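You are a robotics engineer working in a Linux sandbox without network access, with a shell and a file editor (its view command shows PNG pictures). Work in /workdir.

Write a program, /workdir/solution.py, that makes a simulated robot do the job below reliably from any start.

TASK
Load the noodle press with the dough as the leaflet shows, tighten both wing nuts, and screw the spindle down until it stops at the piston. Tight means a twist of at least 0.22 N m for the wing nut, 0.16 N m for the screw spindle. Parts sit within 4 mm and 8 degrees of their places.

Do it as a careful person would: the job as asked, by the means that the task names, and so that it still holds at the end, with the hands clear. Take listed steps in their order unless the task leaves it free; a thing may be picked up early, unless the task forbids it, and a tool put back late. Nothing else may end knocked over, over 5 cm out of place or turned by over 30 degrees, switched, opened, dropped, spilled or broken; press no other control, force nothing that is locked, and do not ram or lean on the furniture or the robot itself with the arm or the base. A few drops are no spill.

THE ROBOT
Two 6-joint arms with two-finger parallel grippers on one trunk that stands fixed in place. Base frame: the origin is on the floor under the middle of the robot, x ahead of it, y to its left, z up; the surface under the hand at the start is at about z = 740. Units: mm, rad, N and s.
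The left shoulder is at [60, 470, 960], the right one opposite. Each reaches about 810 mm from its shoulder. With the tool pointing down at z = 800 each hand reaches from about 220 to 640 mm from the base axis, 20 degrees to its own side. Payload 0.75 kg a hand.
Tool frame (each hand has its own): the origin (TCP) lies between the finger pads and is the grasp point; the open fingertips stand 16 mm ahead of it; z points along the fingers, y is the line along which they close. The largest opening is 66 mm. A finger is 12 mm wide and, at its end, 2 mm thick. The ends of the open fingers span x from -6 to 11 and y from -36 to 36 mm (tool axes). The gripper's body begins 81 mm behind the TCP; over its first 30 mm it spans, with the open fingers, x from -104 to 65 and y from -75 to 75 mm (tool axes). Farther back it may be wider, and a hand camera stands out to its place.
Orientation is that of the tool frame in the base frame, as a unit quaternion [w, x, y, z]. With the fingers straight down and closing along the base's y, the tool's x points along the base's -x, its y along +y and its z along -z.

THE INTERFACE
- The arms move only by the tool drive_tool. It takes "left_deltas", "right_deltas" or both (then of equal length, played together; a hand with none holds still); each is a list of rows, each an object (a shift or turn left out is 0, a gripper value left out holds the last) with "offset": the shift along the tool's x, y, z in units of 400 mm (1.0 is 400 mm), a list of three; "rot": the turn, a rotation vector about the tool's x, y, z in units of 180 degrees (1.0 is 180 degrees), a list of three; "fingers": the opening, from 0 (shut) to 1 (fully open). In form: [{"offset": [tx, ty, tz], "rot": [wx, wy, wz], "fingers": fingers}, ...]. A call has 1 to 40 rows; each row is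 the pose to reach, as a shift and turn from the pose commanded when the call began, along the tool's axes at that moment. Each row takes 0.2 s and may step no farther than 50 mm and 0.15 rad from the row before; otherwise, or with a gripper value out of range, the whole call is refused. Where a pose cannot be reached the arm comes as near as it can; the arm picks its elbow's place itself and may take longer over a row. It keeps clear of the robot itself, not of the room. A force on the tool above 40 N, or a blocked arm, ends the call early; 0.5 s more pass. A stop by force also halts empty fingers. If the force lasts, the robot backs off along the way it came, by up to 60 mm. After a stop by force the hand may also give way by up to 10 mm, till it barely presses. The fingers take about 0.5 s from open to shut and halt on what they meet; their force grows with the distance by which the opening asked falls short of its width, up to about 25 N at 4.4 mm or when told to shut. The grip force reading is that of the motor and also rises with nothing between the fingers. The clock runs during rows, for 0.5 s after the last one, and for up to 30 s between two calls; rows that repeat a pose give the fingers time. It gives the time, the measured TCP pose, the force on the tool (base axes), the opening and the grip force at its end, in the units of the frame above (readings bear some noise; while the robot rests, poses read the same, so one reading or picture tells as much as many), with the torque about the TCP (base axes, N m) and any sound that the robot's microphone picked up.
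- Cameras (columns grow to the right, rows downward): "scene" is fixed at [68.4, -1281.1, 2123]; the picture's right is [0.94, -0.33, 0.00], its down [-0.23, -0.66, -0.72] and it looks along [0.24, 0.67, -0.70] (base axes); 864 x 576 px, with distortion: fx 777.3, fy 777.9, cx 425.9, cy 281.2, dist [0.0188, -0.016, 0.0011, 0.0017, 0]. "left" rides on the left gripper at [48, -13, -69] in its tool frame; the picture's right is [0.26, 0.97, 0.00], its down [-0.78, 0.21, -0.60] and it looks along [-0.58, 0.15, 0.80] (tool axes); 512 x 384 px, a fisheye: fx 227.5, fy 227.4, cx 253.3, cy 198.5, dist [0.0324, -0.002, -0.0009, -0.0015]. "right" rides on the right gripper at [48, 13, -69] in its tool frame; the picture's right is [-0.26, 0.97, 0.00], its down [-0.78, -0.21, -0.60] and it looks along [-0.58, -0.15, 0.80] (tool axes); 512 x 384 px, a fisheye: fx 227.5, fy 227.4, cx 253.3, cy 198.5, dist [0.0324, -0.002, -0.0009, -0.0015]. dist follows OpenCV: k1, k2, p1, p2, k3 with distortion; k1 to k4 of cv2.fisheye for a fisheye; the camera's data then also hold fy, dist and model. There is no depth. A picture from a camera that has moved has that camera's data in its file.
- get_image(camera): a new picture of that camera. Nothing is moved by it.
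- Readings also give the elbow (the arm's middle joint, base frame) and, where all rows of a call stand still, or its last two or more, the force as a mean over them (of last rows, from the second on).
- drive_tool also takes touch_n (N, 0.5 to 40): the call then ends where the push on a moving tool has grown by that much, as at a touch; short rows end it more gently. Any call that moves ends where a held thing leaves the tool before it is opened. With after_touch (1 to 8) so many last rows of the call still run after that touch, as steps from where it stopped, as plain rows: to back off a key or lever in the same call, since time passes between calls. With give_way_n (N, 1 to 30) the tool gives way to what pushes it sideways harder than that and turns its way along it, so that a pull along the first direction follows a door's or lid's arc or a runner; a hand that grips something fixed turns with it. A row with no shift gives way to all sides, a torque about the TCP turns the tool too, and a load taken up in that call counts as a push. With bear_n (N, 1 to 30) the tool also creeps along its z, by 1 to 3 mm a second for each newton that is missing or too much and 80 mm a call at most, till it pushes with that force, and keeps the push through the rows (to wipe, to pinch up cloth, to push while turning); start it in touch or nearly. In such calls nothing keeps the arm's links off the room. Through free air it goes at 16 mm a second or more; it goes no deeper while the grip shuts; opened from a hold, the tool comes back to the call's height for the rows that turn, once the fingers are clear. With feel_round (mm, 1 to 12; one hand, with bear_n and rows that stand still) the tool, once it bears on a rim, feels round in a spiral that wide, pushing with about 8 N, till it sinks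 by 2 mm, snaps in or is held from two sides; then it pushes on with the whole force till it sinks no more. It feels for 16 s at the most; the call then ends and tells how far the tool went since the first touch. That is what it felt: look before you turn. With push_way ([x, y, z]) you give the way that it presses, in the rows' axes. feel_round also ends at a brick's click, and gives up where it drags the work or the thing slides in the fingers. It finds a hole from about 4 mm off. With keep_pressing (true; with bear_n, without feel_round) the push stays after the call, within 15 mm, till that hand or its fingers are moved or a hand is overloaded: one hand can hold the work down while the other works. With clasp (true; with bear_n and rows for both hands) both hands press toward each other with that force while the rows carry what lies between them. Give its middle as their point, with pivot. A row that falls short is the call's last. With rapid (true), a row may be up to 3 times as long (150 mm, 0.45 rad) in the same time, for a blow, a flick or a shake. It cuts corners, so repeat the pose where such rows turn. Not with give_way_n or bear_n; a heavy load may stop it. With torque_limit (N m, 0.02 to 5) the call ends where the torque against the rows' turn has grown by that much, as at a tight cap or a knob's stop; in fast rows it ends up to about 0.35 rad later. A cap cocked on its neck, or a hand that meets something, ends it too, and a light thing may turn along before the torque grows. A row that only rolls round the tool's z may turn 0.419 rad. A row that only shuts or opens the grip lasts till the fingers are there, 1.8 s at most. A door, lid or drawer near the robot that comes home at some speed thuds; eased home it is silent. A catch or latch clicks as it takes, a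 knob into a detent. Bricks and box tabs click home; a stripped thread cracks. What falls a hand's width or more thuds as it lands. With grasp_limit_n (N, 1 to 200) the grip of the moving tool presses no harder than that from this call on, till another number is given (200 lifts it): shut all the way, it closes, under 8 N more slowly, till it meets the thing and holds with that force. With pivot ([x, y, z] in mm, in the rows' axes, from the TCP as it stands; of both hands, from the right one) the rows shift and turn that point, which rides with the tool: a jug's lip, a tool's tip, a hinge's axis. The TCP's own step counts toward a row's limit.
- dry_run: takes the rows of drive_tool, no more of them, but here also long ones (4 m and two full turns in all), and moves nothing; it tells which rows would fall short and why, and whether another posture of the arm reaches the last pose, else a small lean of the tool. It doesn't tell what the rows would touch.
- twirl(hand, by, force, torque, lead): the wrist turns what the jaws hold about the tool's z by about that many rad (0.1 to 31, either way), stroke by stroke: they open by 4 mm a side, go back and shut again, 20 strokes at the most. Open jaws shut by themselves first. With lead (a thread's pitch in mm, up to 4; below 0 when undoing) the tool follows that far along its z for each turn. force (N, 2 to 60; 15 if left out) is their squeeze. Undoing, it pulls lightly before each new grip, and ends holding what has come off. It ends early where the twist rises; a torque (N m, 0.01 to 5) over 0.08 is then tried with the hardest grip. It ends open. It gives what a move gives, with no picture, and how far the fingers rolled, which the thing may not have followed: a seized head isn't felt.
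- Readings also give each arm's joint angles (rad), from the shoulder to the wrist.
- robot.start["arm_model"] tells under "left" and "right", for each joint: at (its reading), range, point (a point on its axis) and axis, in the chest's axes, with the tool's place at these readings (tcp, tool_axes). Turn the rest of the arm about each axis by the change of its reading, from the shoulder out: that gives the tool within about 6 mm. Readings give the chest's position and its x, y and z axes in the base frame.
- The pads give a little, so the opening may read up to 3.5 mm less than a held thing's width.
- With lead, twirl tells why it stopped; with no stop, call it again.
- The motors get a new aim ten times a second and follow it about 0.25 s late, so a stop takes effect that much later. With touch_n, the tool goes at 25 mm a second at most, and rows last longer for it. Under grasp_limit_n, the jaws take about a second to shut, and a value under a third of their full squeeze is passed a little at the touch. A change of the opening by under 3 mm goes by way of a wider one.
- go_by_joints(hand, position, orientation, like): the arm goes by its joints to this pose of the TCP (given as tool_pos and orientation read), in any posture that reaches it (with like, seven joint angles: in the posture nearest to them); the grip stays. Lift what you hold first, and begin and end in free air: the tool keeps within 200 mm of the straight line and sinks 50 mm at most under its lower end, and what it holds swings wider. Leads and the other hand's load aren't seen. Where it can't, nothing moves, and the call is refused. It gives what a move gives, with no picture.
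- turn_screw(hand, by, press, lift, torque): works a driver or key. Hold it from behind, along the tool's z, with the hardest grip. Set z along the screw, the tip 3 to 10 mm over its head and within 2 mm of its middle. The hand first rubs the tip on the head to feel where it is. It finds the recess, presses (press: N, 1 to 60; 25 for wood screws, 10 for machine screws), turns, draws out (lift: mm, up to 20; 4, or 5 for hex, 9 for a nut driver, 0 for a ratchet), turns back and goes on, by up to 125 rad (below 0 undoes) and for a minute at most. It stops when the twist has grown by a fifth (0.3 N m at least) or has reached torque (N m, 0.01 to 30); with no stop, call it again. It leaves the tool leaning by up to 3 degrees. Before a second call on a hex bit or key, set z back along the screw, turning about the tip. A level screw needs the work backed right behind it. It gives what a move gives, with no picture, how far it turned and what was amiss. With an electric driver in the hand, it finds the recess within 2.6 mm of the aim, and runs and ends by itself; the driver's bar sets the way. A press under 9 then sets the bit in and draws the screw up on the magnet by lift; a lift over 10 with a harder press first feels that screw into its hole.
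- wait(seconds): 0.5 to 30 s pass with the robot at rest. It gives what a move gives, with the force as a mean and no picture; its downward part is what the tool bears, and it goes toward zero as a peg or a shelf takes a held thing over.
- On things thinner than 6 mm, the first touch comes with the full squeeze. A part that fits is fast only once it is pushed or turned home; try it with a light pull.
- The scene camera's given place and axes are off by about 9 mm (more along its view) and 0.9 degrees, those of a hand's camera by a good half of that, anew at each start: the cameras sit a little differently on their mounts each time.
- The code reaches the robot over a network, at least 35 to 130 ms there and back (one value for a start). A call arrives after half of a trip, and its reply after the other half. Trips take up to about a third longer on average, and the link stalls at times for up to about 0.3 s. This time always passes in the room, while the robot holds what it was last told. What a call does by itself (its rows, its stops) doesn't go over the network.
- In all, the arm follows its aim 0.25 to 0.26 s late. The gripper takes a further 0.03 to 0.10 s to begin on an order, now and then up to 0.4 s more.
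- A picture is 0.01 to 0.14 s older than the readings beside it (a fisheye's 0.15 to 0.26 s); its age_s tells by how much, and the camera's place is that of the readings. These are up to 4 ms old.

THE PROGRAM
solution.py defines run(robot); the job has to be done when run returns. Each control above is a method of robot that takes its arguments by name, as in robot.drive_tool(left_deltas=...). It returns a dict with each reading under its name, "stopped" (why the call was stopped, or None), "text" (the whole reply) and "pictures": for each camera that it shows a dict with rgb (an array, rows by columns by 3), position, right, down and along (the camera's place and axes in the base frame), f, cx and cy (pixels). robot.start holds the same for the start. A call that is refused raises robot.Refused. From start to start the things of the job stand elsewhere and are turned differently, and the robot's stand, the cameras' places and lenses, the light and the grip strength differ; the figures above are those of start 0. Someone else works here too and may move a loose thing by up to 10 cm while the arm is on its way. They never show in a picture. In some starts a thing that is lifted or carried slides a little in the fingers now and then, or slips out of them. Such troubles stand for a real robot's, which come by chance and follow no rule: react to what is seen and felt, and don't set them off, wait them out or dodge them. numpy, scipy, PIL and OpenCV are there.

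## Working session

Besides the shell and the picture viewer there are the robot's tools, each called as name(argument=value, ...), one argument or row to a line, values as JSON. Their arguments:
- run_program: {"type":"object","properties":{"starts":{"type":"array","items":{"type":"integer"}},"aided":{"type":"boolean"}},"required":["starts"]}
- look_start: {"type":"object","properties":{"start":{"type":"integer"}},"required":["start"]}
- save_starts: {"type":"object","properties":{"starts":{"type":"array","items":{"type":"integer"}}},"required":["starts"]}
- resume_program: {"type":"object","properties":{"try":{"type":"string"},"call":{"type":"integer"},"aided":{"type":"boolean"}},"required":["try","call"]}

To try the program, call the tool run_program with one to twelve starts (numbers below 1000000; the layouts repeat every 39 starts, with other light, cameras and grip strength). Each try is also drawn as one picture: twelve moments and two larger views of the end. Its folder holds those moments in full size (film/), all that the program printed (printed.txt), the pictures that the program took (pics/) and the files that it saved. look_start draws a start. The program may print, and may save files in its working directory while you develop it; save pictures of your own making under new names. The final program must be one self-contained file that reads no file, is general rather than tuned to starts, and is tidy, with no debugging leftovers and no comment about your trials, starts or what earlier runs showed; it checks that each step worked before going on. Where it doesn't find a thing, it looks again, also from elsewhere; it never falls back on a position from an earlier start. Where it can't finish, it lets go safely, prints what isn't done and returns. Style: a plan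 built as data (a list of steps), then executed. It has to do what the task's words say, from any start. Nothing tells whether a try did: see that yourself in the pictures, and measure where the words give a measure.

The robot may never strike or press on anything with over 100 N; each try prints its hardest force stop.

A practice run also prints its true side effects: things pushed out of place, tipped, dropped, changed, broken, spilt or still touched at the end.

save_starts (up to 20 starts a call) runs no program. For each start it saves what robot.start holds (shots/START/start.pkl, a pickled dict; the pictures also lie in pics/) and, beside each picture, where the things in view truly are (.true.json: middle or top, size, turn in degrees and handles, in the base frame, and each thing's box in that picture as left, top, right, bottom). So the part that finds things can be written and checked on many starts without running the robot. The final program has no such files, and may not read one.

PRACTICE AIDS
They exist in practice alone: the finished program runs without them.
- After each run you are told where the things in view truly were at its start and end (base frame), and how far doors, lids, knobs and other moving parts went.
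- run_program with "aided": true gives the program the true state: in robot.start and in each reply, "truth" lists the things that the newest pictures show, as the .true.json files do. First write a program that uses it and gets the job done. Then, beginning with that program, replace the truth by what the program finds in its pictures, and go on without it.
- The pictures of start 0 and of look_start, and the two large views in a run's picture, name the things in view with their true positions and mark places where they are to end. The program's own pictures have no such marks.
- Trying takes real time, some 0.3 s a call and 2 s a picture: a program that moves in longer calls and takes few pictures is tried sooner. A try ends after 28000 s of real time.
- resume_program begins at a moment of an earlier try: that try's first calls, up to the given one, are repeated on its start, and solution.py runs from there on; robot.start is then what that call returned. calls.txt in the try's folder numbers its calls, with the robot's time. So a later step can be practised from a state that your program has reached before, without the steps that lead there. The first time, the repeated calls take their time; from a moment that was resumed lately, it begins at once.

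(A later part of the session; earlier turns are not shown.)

```bash
cd /workdir && ls && wc -l *.py && cat geo.py
```

```text
dev.py
dv.py
est.py
exp.py
geo.py
kin.py
lib0.py
mk.sh
mke.sh
models.py
mont.py
parts.py
pics
proto.py
runs
shots
solution.py
start0
tmp
    55 dev.py
    63 dv.py
    91 est.py
    19 exp.py
   408 geo.py
    85 kin.py
    40 lib0.py
    65 models.py
    13 mont.py
   114 parts.py
   231 proto.py
   940 solution.py
  2124 total
import itertools
import math
import numpy as np
import cv2
from scipy.linalg import block_diag
from scipy.spatial.transform import Rotation
from scipy.spatial import ConvexHull
from scipy.ndimage import map_coordinates

X, Y, Z = np.eye(3)
TABLE = 740.0


# ---------------------------------------------------------------- poses

def unit(v):
    v = np.asarray(v, float)
    return v / (np.linalg.norm(v, axis=-1, keepdims=True) + 1e-12)


def turn(vector):
    return Rotation.from_rotvec(vector).as_matrix()


def turn_of(matrix):
    return Rotation.from_matrix(matrix[:3, :3]).as_rotvec()


def frame(place=(0, 0, 0), axes=None):
    pose = np.eye(4)
    pose[:3, 3] = place
    if axes is not None:
        pose[:3, :3] = axes
    return pose


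def upright(x, y, z, yaw=0.0):
    return frame((x, y, z), turn(Z * yaw))


def inverse(pose):
    return frame(-pose[:3, :3].T @ pose[:3, 3], pose[:3, :3].T)


def carry(pose, points):
    return np.asarray(points, float) @ pose[:3, :3].T + pose[:3, 3]


def nudge(pose, step):
    """The pose shifted by step[:3] and turned about its origin by step[3:], in the outer axes."""
    return frame(pose[:3, 3] + step[:3], turn(step[3:]) @ pose[:3, :3])


def gap(pose, other):
    """The step that nudges other to pose."""
    return np.r_[pose[:3, 3] - other[:3, 3], turn_of(pose[:3, :3] @ other[:3, :3].T)]


def yaw_of(pose):
    return math.atan2(pose[1, 0], pose[0, 0])


def wrap(angle, period=2 * math.pi):
    return (angle + period / 2) % period - period / 2


def across(axis):
    u = unit(np.cross(axis, X if abs(axis[0]) < 0.9 else Y))
    return u, np.cross(axis, u)


# ---------------------------------------------------------------- solids

class Tube:
    """A round rod from a to b, with a bore if one is given."""

    def __init__(self, stuff, a, b, radius, bore=0.0, rims=(0, 1), count=None):
        self.stuff, self.a, self.b = stuff, np.array(a, float), np.array(b, float)
        self.radius, self.bore, self.rims = radius, bore, rims
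        self.length = np.linalg.norm(self.b - self.a)
        self.axis = (self.b - self.a) / self.length
        self.round, self.long = count or (int(np.clip(2.5 * radius, 16, 60)), int(np.clip(self.length / 3.5, 2, 20)))

    def hit(self, eye, rays):
        start = eye - self.a
        height, climb = start @ self.axis, rays @ self.axis
        climb = np.where(np.abs(climb) < 1e-9, 1e-9, climb)
        ends = -height / climb, (self.length - height) / climb
        flat = start - height * self.axis
        a, b = np.maximum(1 - climb ** 2, 1e-12), rays @ flat

        def span(radius):
            square = b * b - a * (flat @ flat - radius * radius)
            root = np.sqrt(np.maximum(square, 0))
            return np.where(square > 0, (-b - root) / a, np.inf), np.where(square > 0, (-b + root) / a, -np.inf)

        near, far = span(self.radius)
        near, far = np.maximum(near, np.minimum(*ends)), np.minimum(far, np.maximum(*ends))
        if self.bore:
            enter, leave = span(self.bore)
            near = np.where((near > enter) & (near < leave), leave, near)
        return np.where((near < far) & (near > 0), near, np.inf)

    def outline(self, eye):
        u, v = across(self.axis)
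        angles = np.arange(self.round)[:, None] * 2 * math.pi / self.round
        out, along = np.cos(angles) * u + np.sin(angles) * v, np.cos(angles) * v - np.sin(angles) * u
        points, ways = [], []
        for rim in self.rims:
            for radius in (self.radius, self.bore):
                if radius:
                    points.append((self.a, self.b)[rim] + radius * out)
                    ways.append(along)
        flat = eye - self.a
        flat = flat - (flat @ self.axis) * self.axis
        cosine = min(self.radius / (np.linalg.norm(flat) + 1e-9), 1.0)
        steps = (np.arange(self.long)[:, None] + 0.5) / self.long * self.length * self.axis
        for sign in (-1, 1):
            side = cosine * unit(flat) + sign * math.sqrt(1 - cosine ** 2) * np.cross(self.axis, unit(flat))
            points.append(self.a + steps + self.radius * side)
            ways.append(np.tile(self.axis, (self.long, 1)))
        return np.vstack(points), np.vstack(ways)


class Ball:
    def __init__(self, stuff, centre, radius, count=24):
        self.stuff, self.centre, self.radius, self.count = stuff, np.array(centre, float), radius, count

    def hit(self, eye, rays):
        start = eye - self.centre
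        b = rays @ start
        square = b * b - start @ start + self.radius ** 2
        near = -b - np.sqrt(np.maximum(square, 0))
        return np.where((square > 0) & (near > 0), near, np.inf)

    def outline(self, eye):
        distance = np.linalg.norm(eye - self.centre)
        axis, sine = (eye - self.centre) / distance, min(self.radius / distance, 1.0)
        u = unit(np.cross(axis, [0.3, 0.9, 0.01]))
        v = np.cross(axis, u)
        angles = np.arange(self.count)[:, None] * 2 * math.pi / max(self.count, 1)
        out = np.cos(angles) * u + np.sin(angles) * v
        return self.centre + self.radius * (sine * axis + math.sqrt(1 - sine ** 2) * out), np.cross(axis, out)


class Hull:
    """The convex hull of some corners; lines are the (corner, corner, samples) that show as edges."""

    def __init__(self, stuff, corners, lines=()):
        self.stuff, self.corners = stuff, np.array(corners, float)
        self.faces = np.unique(np.round(ConvexHull(self.corners).equations, 6), axis=0)
        points, ways = [np.zeros((0, 3))], [np.zeros((0, 3))]
        for i, j, count in lines:
            a, b = self.corners[i], self.corners[j]
            points.append(a + (np.arange(count)[:, None] + 0.5) / count * (b - a))
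            ways.append(np.tile(unit(b - a), (count, 1)))
        self.points, self.ways = np.vstack(points), np.vstack(ways)

    def hit(self, eye, rays):
        height, climb = self.faces[:, :3] @ eye + self.faces[:, 3], rays @ self.faces[:, :3].T
        reach = -height / np.where(np.abs(climb) < 1e-9, 1e-9, climb)
        near = np.where(climb < 0, reach, -np.inf).max(axis=1)
        far = np.where(climb >= 0, reach, np.inf).min(axis=1)
        return np.where((near < far) & (near > 0), near, np.inf)

    def outline(self, eye):
        return self.points, self.ways


def box(stuff, low, high, counts=(0, 0, 0)):
    corners = [[(low, high)[k >> axis & 1][axis] for axis in range(3)] for k in range(8)]
    lines = [(k, k | 1 << axis, counts[axis]) for axis in range(3) for k in range(8) if counts[axis] and not k >> axis & 1]
    return Hull(stuff, corners, lines)


def cast(scene, eye, rays):
    """Depth and stuff of what each ray meets first; scene is a list of (solids, pose)."""
    depth, stuff = np.full(len(rays), np.inf), np.zeros(len(rays), int)
    for solids, pose in scene:
        own_eye, own_rays = carry(inverse(pose), eye), rays @ pose[:3, :3]
        for solid in solids:
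            reach = solid.hit(own_eye, own_rays)
            stuff = np.where(reach < depth, solid.stuff, stuff)
            depth = np.minimum(depth, reach)
    return depth, stuff


NOTHING, IRON, POST, STEEL, BRASS, DOUGH, WOOD, FINGER, SHINE = range(9)


# ---------------------------------------------------------------- pictures

class Picture:
    """A camera's picture with its lens; all geometry here is in the camera's own frame."""

    def __init__(self, shot):
        self.rgb = np.asarray(shot['rgb'])
        self.focus, self.middle = np.array([shot['f'], shot.get('fy', shot['f'])]), np.array([shot['cx'], shot['cy']])
        self.lens, self.fisheye = np.array(shot.get('dist', np.zeros(5)), float), shot.get('model') == 'fisheye'
        axes = Rotation.from_matrix(np.column_stack([shot['right'], shot['down'], shot['along']])).as_matrix()
        self.told = frame(shot['position'], axes)
        self.colour = cv2.GaussianBlur(self.rgb.astype(np.float32), (0, 0), 0.6)
        self.height, self.width = self.rgb.shape[:2]

    def pixels(self, points):
        points = np.atleast_2d(points)
        k = self.lens
        if self.fisheye:
            side = np.hypot(points[:, 0], points[:, 1]) + 1e-9
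            angle = np.arctan2(side, points[:, 2])
            s = np.minimum(angle, 1.6) ** 2
            flat = points[:, :2] * (angle * (1 + s * (k[0] + s * (k[1] + s * (k[2] + s * k[3])))) / side)[:, None]
        else:
            x, y = (points[:, :2] / np.maximum(points[:, 2:], 1e-6)).T
            s = np.minimum(x * x + y * y, 2.0)
            grow = 1 + s * (k[0] + s * (k[1] + s * k[4]))
            flat = np.column_stack([x * grow + 2 * k[2] * x * y + k[3] * (s + 2 * x * x),
                                    y * grow + 2 * k[3] * x * y + k[2] * (s + 2 * y * y)])
        return flat * self.focus + self.middle

    def rays(self, pixels):
        pixels = np.atleast_2d(pixels).astype(float)
        flat = (pixels - self.middle) / self.focus
        if not self.fisheye:
            for _ in range(4):
                flat = flat + (pixels - self.pixels(np.column_stack([flat, np.ones(len(flat))]))) / self.focus
            return unit(np.column_stack([flat, np.ones(len(flat))]))
        bent = np.linalg.norm(flat, axis=1) + 1e-9
        angle, k = bent, self.lens
        for _ in range(4):
            s = angle ** 2
            angle = bent / (1 + s * (k[0] + s * (k[1] + s * (k[2] + s * k[3]))))
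        return np.column_stack([flat * (np.sin(angle) / bent)[:, None], np.cos(angle)])

    def inside(self, pixels, margin=3):
        good = np.all((pixels > margin) & (pixels < [self.width - 1 - margin, self.height - 1 - margin]), axis=-1)
        if self.fisheye:
            good &= np.linalg.norm(pixels - self.middle, axis=-1) < 250 - margin
        return good

    def sample(self, pixels):
        flat = pixels.reshape(-1, 2).T[::-1]
        planes = [map_coordinates(self.colour[:, :, c], flat, order=1, mode='nearest') for c in range(3)]
        return np.stack(planes, axis=-1).reshape(pixels.shape[:-1] + (3,))


def outline_of(solids, eye):
    parts = [solid.outline(eye) for solid in solids]
    return np.vstack([p[0] for p in parts]), np.vstack([p[1] for p in parts])


class Edges:
    """The visible edge points of a model at a pose, with what lies on either side of each."""

    def __init__(self, picture, solids, pose, others=()):
        points, ways = outline_of(solids, inverse(pose)[:3, 3])
        seen = carry(pose, points)
        pixels = picture.pixels(seen)
        along = picture.pixels(seen + 0.05 * ways @ pose[:3, :3].T) - pixels
        index = np.flatnonzero(picture.inside(pixels) & (seen[:, 2] > 0))
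        points, seen, pixels, along = points[index], seen[index], pixels[index], unit(along[index])
        normals = np.column_stack([-along[:, 1], along[:, 0]])
        scene, distance = [(solids, pose)] + list(others), np.linalg.norm(seen, axis=1)
        probes = np.vstack([pixels + s * normals for s in (-1.5, -0.15, 0.15, 1.5)])
        depth, stuff = (a.reshape(4, -1) for a in cast(scene, np.zeros(3), picture.rays(probes)))
        near = np.minimum(depth, distance + 400)
        visible = np.maximum(near[1], near[2]) > distance - 0.6
        kink = np.abs(near[0] + near[3] - 2 * distance) > 0.7 * 1.5 * distance / picture.focus[0]
        keep = visible & (kink | (stuff[0] != stuff[3]))
        self.index, self.points, self.pixels, self.normals = index[keep], points[keep], pixels[keep], normals[keep]
        self.behind, self.ahead = stuff[0, keep], stuff[3, keep]
        self.step = (np.abs(near[1] - near[2]) > 2)[keep]


GREY = np.array([0.3, 0.5, 0.2])
YELLOW = np.array([0.6, 0.4, -1.0])
RED = np.array([1.2, -0.8, -0.4])


def contrast_rule(behind, ahead):
    """The colour change expected across an edge from one stuff to another; zero where it may be any."""
    if behind == ahead:
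        return np.zeros(3)
    for stuff, colour in ((FINGER, -GREY), (BRASS, YELLOW), (WOOD, RED), (DOUGH, GREY), (SHINE, GREY), (IRON, -GREY)):
        if stuff in (behind, ahead):
            if stuff == IRON and POST in (behind, ahead):
                break
            return colour if stuff == ahead else -colour
    return np.zeros(3)


RULES = np.array([[contrast_rule(a, b) for b in range(9)] for a in range(9)])


def edge_scores(picture, edges, offsets):
    """How much each place along each edge point's normal looks like that edge, from 0 toward 1."""
    along = edges.normals[:, None, ::-1] * [1, -1]
    line = edges.pixels[:, None] + offsets[None, :, None] * edges.normals[:, None]
    wide = np.concatenate([line[:, :1] - np.array([1.0, 0.5])[:, None] * edges.normals[:, None], line,
                           line[:, -1:] + np.array([0.5, 1.0])[:, None] * edges.normals[:, None]], axis=1)
    colours = sum(picture.sample(wide + k * along) for k in (-1, 0, 1)) / 3
    change = colours[:, 4:] - colours[:, :-4]
    rule = RULES[edges.behind, edges.ahead]
    score = np.where(rule.any(axis=1)[:, None], np.einsum('nsc,nc->ns', change, rule),
                     np.linalg.norm(change, axis=2) / math.sqrt(3))
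    level = (colours[:, 2:-2] @ GREY).mean(axis=1, keepdims=True)
    return np.maximum(score, 0) / (0.1 * level + 6) * picture.inside(line, 1)


def match(picture, edges, reach):
    """For each edge point the shift along its normal to the edge in the picture, and how sure that is."""
    offsets = np.arange(-math.ceil(reach) - 0.5, math.ceil(reach) + 0.6, 0.5)
    score = edge_scores(picture, edges, offsets)
    before, here, after = score[:, :-2], score[:, 1:-1], score[:, 2:]
    merit = np.where((here >= before) & (here > after), here / (1 + here), 0) * np.exp(-(offsets[1:-1] / reach) ** 2)
    rows, best = np.arange(len(score)), merit.argmax(axis=1)
    a, b, c = before[rows, best], here[rows, best], after[rows, best]
    shift = offsets[1:-1][best] + 0.25 * (a - c) / np.minimum(a - 2 * b + c, -1e-9) * (merit[rows, best] > 0)
    return shift, np.where(merit[rows, best] > 0, b * b / (0.25 + b * b), 0)


def fit(picture, solids, pose, spread, others=(), reaches=(6, 4, 3, 2, 2), anchor=None):
    """Refine a model's pose in the camera's frame to the picture's edges.

    spread is a 6 x k matrix whose columns are the steps (as for nudge) that the pose may be off from the anchor,
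    one standard deviation each. Gives the pose, the share of edge points that agree, and their information matrix.
    """
    anchor = pose if anchor is None else anchor
    state = np.linalg.lstsq(spread, gap(pose, anchor), rcond=None)[0]
    share, information = 0.0, np.zeros((6, 6))
    for reach in reaches:
        pose = nudge(anchor, spread @ state)
        edges = Edges(picture, solids, pose, others)
        if len(edges.points) < 8:
            return pose, 0.0, np.zeros((6, 6))
        shift, sure = match(picture, edges, reach)
        slope = slopes(picture, edges, pose)
        lever, step = slope @ spread, np.zeros(len(state))
        for width in (reach, reach / 2, max(reach / 3, 0.7), max(reach / 4, 0.6)):
            weight = sure / (1 + ((shift - lever @ step) / width) ** 2) ** 2 / 1.5 ** 2
            step = np.linalg.solve(lever.T * weight @ lever + np.eye(len(state)), lever.T * weight @ shift - state)
        state = state + step
        share = float(np.mean(sure * (np.abs(shift - lever @ step) < 1.0)))
        information = slope.T * weight @ slope
    return nudge(anchor, spread @ state), share, information


def slopes(picture, edges, pose):
    """How far each edge point moves along its normal, in pixels, for a nudge of the pose."""
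    seen = carry(pose, edges.points)
    shift = np.column_stack([np.sum((picture.pixels(seen + 0.01 * axis) - edges.pixels) * edges.normals, axis=1)
                             for axis in (X, Y, Z)]) / 0.01
    return np.hstack([shift, np.cross(seen - pose[:3, 3], shift)])


def search(picture, solids, pose, steps, others=()):
    """Of the pose nudged by each of the steps, the one whose edges agree best with the picture, and how well."""
    edges = Edges(picture, solids, pose, others)
    if len(edges.points) < 8:
        return pose, 0.0
    pick = np.linspace(0, len(edges.points) - 1, min(len(edges.points), 220)).astype(int)
    arms = edges.points[pick] @ pose[:3, :3].T
    turned = np.einsum('kij,nj->kni', Rotation.from_rotvec(steps[:, 3:]).as_matrix(), arms)
    pixels = picture.pixels((turned + (pose[:3, 3] + steps[:, :3])[:, None]).reshape(-1, 3)).reshape(len(steps), -1, 2)
    good = picture.inside(pixels)
    cols, rows = (np.clip(np.rint(pixels[..., k]).astype(int), 0, n - 1) for k, n in enumerate((picture.width, picture.height)))
    soft = cv2.GaussianBlur(picture.colour, (0, 0), 1.2)
    level = 0.1 * soft @ GREY + 6
    slope_x, slope_y = (cv2.Sobel(soft, cv2.CV_32F, *way) / (2.5 * level[..., None]) for way in ((1, 0), (0, 1)))
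    normals, rule = edges.normals[pick].astype(np.float32), RULES[edges.behind, edges.ahead][pick]
    change = slope_x[rows, cols] * normals[:, :1] + slope_y[rows, cols] * normals[:, 1:]
    score = np.where(rule.any(axis=1), np.einsum('knc,nc->kn', change, rule), 0.6 * np.linalg.norm(change, axis=2) / math.sqrt(3))
    merit = np.mean(good * score / (1 + np.abs(score)), axis=1)
    return nudge(pose, steps[merit.argmax()]), float(merit.max())


def lattice(*ranges):
    """All sums of one step from each range; a range is (six-vector, how far either way, how many values)."""
    steps = np.zeros((1, 6))
    for way, far, count in ranges:
        steps = (steps[:, None] + np.linspace(-far, far, count)[:, None] * way).reshape(-1, 6)
    return steps


def shift_of(way):
    return np.r_[way, 0, 0, 0]


def spin_of(axis):
    return np.r_[0, 0, 0, axis]


def hunt(picture, solids, pose, spread, others=(), budget=9000):
    """Search three standard deviations round a pose, along the ways that show most in the picture; then fit."""
    edges = Edges(picture, solids, pose, others)
    if len(edges.points) < 12:
        return pose, 0.0, np.zeros((6, 6))
    _, sizes, ways = np.linalg.svd(slopes(picture, edges, pose) @ spread / math.sqrt(len(edges.points)), full_matrices=False)
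    halves, best = np.floor(2.0 * sizes + 0.3), pose
    while halves.any():
        used = halves.copy()
        while np.prod(2 * used + 1) > budget:
            used = np.floor(used * 0.9)
        steps = lattice(*[(spread @ way, 1.5 * half / size, int(2 * count + 1))
                          for way, size, half, count in zip(ways, sizes, halves, used) if count])
        best, _ = search(picture, solids, best, steps, others)
        halves = np.where(used < halves, np.ceil(halves / (used + 1)), 0) if np.any(used < halves) else 0 * halves
    return fit(picture, solids, best, 3 * spread, others, (4, 3, 2, 2), pose)
```

```bash
cd /workdir && cat kin.py est.py parts.py
```

```text
from geo import *


# ---------------------------------------------------------------- arms

SIDE = {'left': 1, 'right': -1}
UPPER, FORE, WRIST, CROOK = math.hypot(300, 60), 300.0, 200.0, math.atan2(60, 300)
DOWNWARD = np.diag([-1.0, 1.0, -1.0])


def shoulder(hand):
    return np.array([60.0, 470.0 * SIDE[hand], 960.0])


def about_y(angle):
    c, s = math.cos(angle), math.sin(angle)
    return np.array([[c, 0, s], [0, 1, 0], [-s, 0, c]])


def about_z(angle):
    c, s = math.cos(angle), math.sin(angle)
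    return np.array([[c, -s, 0], [s, c, 0], [0, 0, 1]])


def chain(hand, q):
    """The tool's pose at six joint angles, and a point on each joint's axis with that axis."""
    side, base = SIDE[hand], shoulder(hand)
    swing = about_z(-side * q[0])
    elbow = base + UPPER * (swing @ about_y(q[1] + CROOK))[:, 2]
    fore = swing @ about_y(q[1] + q[2])
    wrist = elbow + FORE * fore[:, 2]
    rolled = fore @ about_z(-side * q[3])
    tool = rolled @ about_y(q[4]) @ about_z(-side * q[5])
    points = np.array([base, base, elbow, wrist, wrist, wrist])
    axes = np.array([-side * Z, swing[:, 1], swing[:, 1], -side * fore[:, 2], rolled[:, 1], -side * tool[:, 2]])
    return frame(wrist + WRIST * tool[:, 2], tool), points, axes


def joints_for(hand, pose):
    """The joint angles that reach the pose with the elbow up and the wrist unflipped, or come nearest to it."""
    side = SIDE[hand]
    reach = pose[:3, 3] - WRIST * pose[:3, 2] - shoulder(hand)
    span = np.linalg.norm(reach)
    heading, slope = math.atan2(reach[1], reach[0]), math.acos(reach[2] / span)
    span = min(max(span, 60.0), UPPER + FORE - 0.5)
    upper = slope - math.acos((UPPER ** 2 + span ** 2 - FORE ** 2) / (2 * UPPER * span))
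    fore = upper + math.acos((span ** 2 - UPPER ** 2 - FORE ** 2) / (2 * UPPER * FORE))
    rest = (about_z(heading) @ about_y(fore)).T @ pose[:3, :3]
    return np.array([-side * heading, upper - CROOK, fore - upper + CROOK, -side * math.atan2(rest[1, 2], rest[0, 2]),
                     math.acos(np.clip(rest[2, 2], -1, 1)), -side * math.atan2(rest[2, 1], -rest[2, 0])])


def stretch(hand, pose):
    return np.linalg.norm(pose[:3, 3] - WRIST * pose[:3, 2] - shoulder(hand))


def bearing(hand, place):
    way = np.asarray(place)[:2] - shoulder(hand)[:2]
    return math.atan2(way[1], way[0])


def pointing(place, yaw, lean=0.0, toward=None):
    """Fingers down with the tool's -x along yaw, then leant so that they point toward that heading."""
    toward = yaw if toward is None else toward
    return frame(place, turn(lean * np.array([math.sin(toward), -math.cos(toward), 0])) @ about_z(yaw) @ DOWNWARD)


def read_pose(reply, hand):
    w, x, y, z = reply[hand + '_orientation']
    return frame(reply[hand + '_tool_pos'], Rotation.from_quat([x, y, z, w]).as_matrix())


def read_joints(reply, hand):
    return np.array(reply[hand + '_joint angles'])[[0, 1, 3, 4, 5, 6]]


def within_reach(hand, pose, far=590.0):
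    """The pose, leant about the TCP just as much as the arm needs to reach it."""
    toward = bearing(hand, pose[:3, 3])
    step = np.r_[0, 0, 0, 0.03 * math.sin(toward), -0.03 * math.cos(toward), 0]
    for _ in range(45):
        if stretch(hand, pose) <= far:
            break
        pose = nudge(pose, step)
    return pose
from geo import *
from kin import *


# ---------------------------------------------------------------- what is where

OFFSET_DOUBT = np.radians([1.5, 0.8, 0.8, 4.0, 1.5, 4.0])
MOUNT_DOUBT = np.array([0.6, 0.6, 1.0, 0.004, 0.004, 0.004])
VIEW_DOUBT = np.array([0.45, 0.45, 0.45, 0.003, 0.003, 0.003])


class View:
    """A hand camera's picture with the arm's readings at that moment."""

    def __init__(self, hand, picture, joints, reading, width):
        self.hand, self.picture, self.joints, self.reading, self.width = hand, picture, joints, reading, width


class Estimate:
    """Least squares over all sightings for each arm's joint offsets and camera mount, and for the poses of things."""

    def __init__(self, mounts):
        self.anchors, self.sightings = [], []
        self.state, self.prior, self.covariance = np.zeros(0), np.zeros(0), np.zeros((0, 0))
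        self.offset_slot = {hand: self.add(None, OFFSET_DOUBT) for hand in SIDE}
        self.mount_slot = {hand: self.add(mounts[hand], MOUNT_DOUBT) for hand in SIDE}

    def add(self, anchor, doubt):
        """Take in six more unknowns and give their slot."""
        self.anchors.append(anchor)
        self.state, self.prior = np.r_[self.state, np.zeros(6)], np.r_[self.prior, 1 / np.square(doubt)]
        self.covariance = block_diag(self.covariance, np.diag(np.square(doubt)))
        return len(self.anchors) - 1

    def pose(self, slot):
        return nudge(self.anchors[slot], self.state.reshape(-1, 6)[slot])

    def offsets(self, hand):
        return self.state.reshape(-1, 6)[self.offset_slot[hand]]

    def mount(self, hand):
        return self.pose(self.mount_slot[hand])

    def tool(self, hand, joints, reading):
        """The true pose of a tool at these readings."""
        return chain(hand, joints + self.offsets(hand))[0] @ inverse(chain(hand, joints)[0]) @ reading

    def camera(self, view):
        return self.tool(view.hand, view.joints, view.reading) @ self.mount(view.hand)

    def linear(self, view, slot):
        """A thing's pose as a view should show it, its slopes to the unknowns, which those are, and the view's own noise."""
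        tool = self.tool(view.hand, view.joints, view.reading)
        camera, pose = tool @ self.mount(view.hand), self.pose(slot)
        _, points, axes = chain(view.hand, view.joints + self.offsets(view.hand))

        def shifts(ways):
            return np.hstack([ways, np.zeros((3, 3))])

        def spins(ways, about):
            return np.hstack([np.cross(ways, pose[:3, 3] - about), ways])

        own = tool[:3, :3].T
        back = block_diag(camera[:3, :3].T, camera[:3, :3].T)
        slope = back @ np.vstack([-spins(axes, points), -shifts(own), -spins(own, camera[:3, 3]), np.eye(6)]).T
        noise = back @ np.vstack([shifts(own), spins(own, tool[:3, 3])]).T * VIEW_DOUBT
        slots = np.array([self.offset_slot[view.hand], self.mount_slot[view.hand], slot])
        return inverse(camera) @ pose, slope, (6 * slots[:, None] + np.arange(6)).ravel(), noise @ noise.T

    def expect(self, view, slot):
        """A thing's pose as a view should show it, and the spread of that (as for fit)."""
        pose, slope, index, noise = self.linear(view, slot)
        return pose, np.linalg.cholesky(slope @ self.covariance[np.ix_(index, index)] @ slope.T + noise)

    def note(self, view, slot, seen, information):
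        self.sightings.append((View(view.hand, None, view.joints, view.reading, view.width), slot, seen, information))
        self.solve()

    def solve(self):
        for _ in range(2):
            normal, pull = np.diag(self.prior), -self.prior * self.state
            for view, slot, seen, information in self.sightings:
                pose, slope, index, noise = self.linear(view, slot)
                miss = gap(seen, pose)
                weight = information @ np.linalg.inv(np.eye(6) + noise @ information)
                if view is not self.sightings[-1][0]:
                    weight = weight / max(1.0, math.sqrt(abs(miss @ weight @ miss) / 12))
                normal[np.ix_(index, index)] += slope.T @ weight @ slope
                pull[index] += slope.T @ weight @ miss
            self.covariance = np.linalg.inv(normal)
            self.state = self.state + self.covariance @ pull
from geo import *
from kin import *


# ---------------------------------------------------------------- shapes, each with its origin under its middle

STUD_SPACING, LEDGE, RING_TOP, SHOULDER, STUD_TOP = 58.0, 83.0, 97.1, 181.0, 208.0


def stand_shape():
    solids = [Tube(IRON, (0, 0, LEDGE), (0, 0, RING_TOP), 39.56, 27.77, rims=(1,), count=(60, 3)),
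              Tube(IRON, (0, 0, 77.7), (0, 0, LEDGE), 39.56, 21.5, count=(60, 2))]
    for k in (-1, 1):
        y = k * STUD_SPACING
        solids += [Tube(POST, (0, y, 94.6), (0, y, SHOULDER), 6.95, rims=(1,), count=(16, 16)),
                   Tube(STEEL, (0, y, SHOULDER), (0, y, STUD_TOP), 3.6, rims=(1,), count=(12, 8)),
                   box(IRON, (-10.5, k * 36, 82.2), (10.5, k * 67.3, 94.6), (4, 6, 2))]
    for k in range(3):
        out = turn(Z * k * 2 * math.pi / 3) @ X
        knee = out * 59.9 + Z * 74.7
        solids += [Ball(IRON, out * 96.7 + Z * 6.8, 14.5), Ball(IRON, knee, 7.1, 0),
                   Tube(IRON, out * 36 + Z * 84.3, knee, 7.1, rims=(), count=(8, 5)),
                   Tube(IRON, knee, out * 96.7 + Z * 13.9, 7.1, rims=(), count=(8, 18))]
    return solids


def bar_shape():
    solids = [Tube(BRASS, (0, 0, 0), (0, 0, 18.6), 12.35, 7.1, rims=(1,), count=(32, 2))]
    for k in (-1, 1):
        solids += [Tube(BRASS, (k * STUD_SPACING, 0, 0), (k * STUD_SPACING, 0, 12.6), 12.86, 4.84, count=(32, 2)),
                   box(BRASS, (k * 7.2, -12.86, 0), (k * 52, 12.86, 12.6), (14, 0, 0))]
    return solids


def nut_shape():
    solids = [Tube(SHINE, (0, 0, 11.7), (0, 0, 11.9), 7.8, 4.0, rims=(1,), count=(24, 0)),
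              Tube(STEEL, (0, 0, 0), (0, 0, 11.7), 7.8, 4.0, rims=(), count=(8, 0))]
    for k in (-1, 1):
        outline = ((7.5, 4), (7.5, 13), (13, 23.4), (17, 23.4), (19, 17))
        solids += [Hull(STEEL, [(k * x, y, z) for y in (-1.8, 1.8) for x, z in outline]),
                   box(SHINE, (k * 13.2, -1.9, 23.5), (k * 17, 1.9, 23.8), (2, 2, 0))]
    return solids


def spindle_shape():
    return [Tube(STEEL, (0, 0, 0), (0, 0, 68), 6.0, rims=(0,), count=(16, 16)),
            Tube(STEEL, (0, 0, 68), (0, 0, 89.6), 9.2, rims=(1,), count=(30, 5)),
            *(Tube(WOOD, (k * 9, 0, 81), (k * 50, 0, 81), 6.4, rims=(1,), count=(16, 20)) for k in (-1, 1))]


def fingers_shape(width):
    solids = []
    for k in (-1, 1):
        corners = [(-0.9, -0.14, 15.3), (9.05, -0.14, 15.3), (-0.9, 1.36, 15.3), (9.05, 1.36, 15.3),
                   (-23.1, 6, -45), (21.55, 6, -45), (-23.1, 22, -45), (21.55, 27.4, -45)]
        inner = width / 2
        solids += [Hull(FINGER, [(x, k * (inner + y), z) for x, y, z in corners], [(0, 1, 8), (0, 4, 30), (3, 7, 30), (1, 3, 1)]),
                   Tube(FINGER, (17.6, k * (inner + 7.1), -50.3), (17.6, k * (inner + 25.4), -50.3), 10.25, count=(40, 10)),
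                   box(FINGER, (-22, k * (inner + 8), -85), (22, k * (inner + 24), -52))]
    return solids


SHAPES = {
    'stand': stand_shape(),
    'disc': [Tube(BRASS, (0, 0, 0), (0, 0, 4), 26.5, count=(60, 2))],
    'barrel': [Tube(BRASS, (0, 0, 0), (0, 0, 69.8), 26.8, 24.95, count=(60, 16))],
    'dough': [Tube(DOUGH, (0, 0, 0), (0, 0, 40.2), 22.1, count=(50, 12))],
    'piston': [Tube(BRASS, (0, 0, 0), (0, 0, 7), 24.1, count=(60, 2)),
               Tube(BRASS, (0, 0, 7), (0, 0, 42.9), 8.9, rims=(1,), count=(24, 10))],
    'bar': bar_shape(),
    'nut': nut_shape(),
    'spindle': spindle_shape(),
    'block': [box(WOOD, (-60.3, -35.3, 0), (60.3, 35.3, 22), (20, 12, 3))],
}


# ---------------------------------------------------------------- room to move

def hand_shape(hand, width):
    """The gripper with its camera and the wrist behind it, as convex solids in the tool's frame."""
    y = -13 * SIDE[hand]
    solids = [solid for solid in fingers_shape(width) if isinstance(solid, Hull)]
    solids += [box(FINGER, (-27, k * (width / 2 + 7), -80), (28, k * (width / 2 + 27), -41)) for k in (-1, 1)]
    return solids + [box(FINGER, low, high) for low, high in (
        ((-25, -75, -105), (25, 75, -76)), ((25, y - 15, -98), (66, y + 15, -72)),
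        ((-38, -38, -235), (38, 38, -85)), ((-113, -25, -145), (-35, 25, -97)))]


def skin(solids, pitch=5.0):
    """Points all over the surface of some solids."""
    points = []
    for solid in solids:
        if isinstance(solid, Tube):
            u, v = across(solid.axis)
            angles = np.linspace(0, 2 * math.pi, max(8, int(2 * math.pi * solid.radius / pitch)), endpoint=False)[:, None]
            ring = solid.radius * (np.cos(angles) * u + np.sin(angles) * v)
            points += [ring + centre for centre in np.linspace(solid.a, solid.b, int(solid.length / pitch) + 2)]
        elif isinstance(solid, Ball):
            points.append(solid.centre + solid.radius * unit(lattice(*[(shift_of(way), 1, 4) for way in (X, Y, Z)])[:, :3]))
        else:
            points += [np.linspace(a, b, int(np.linalg.norm(a - b) / pitch) + 2)
                       for a, b in itertools.combinations(solid.corners, 2)]
    points = np.vstack(points)
    return points[np.unique(np.round(points / (0.4 * pitch)), axis=0, return_index=True)[1]]


def clearance(solids, pose, points):
    """How near any of the points comes to the convex solids at that pose; below zero inside them."""
    points = carry(inverse(pose), points)
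    points = points[(points[:, 2] < 45) & (np.abs(points[:, 1]) < 105) & (np.abs(points[:, 0] + 25) < 120)]
    return min([30.0] + [(points @ s.faces[:, :3].T + s.faces[:, 3]).max(axis=1).min() for s in solids if len(points)])


SKINS = {kind: skin(solids) for kind, solids in SHAPES.items()}
```

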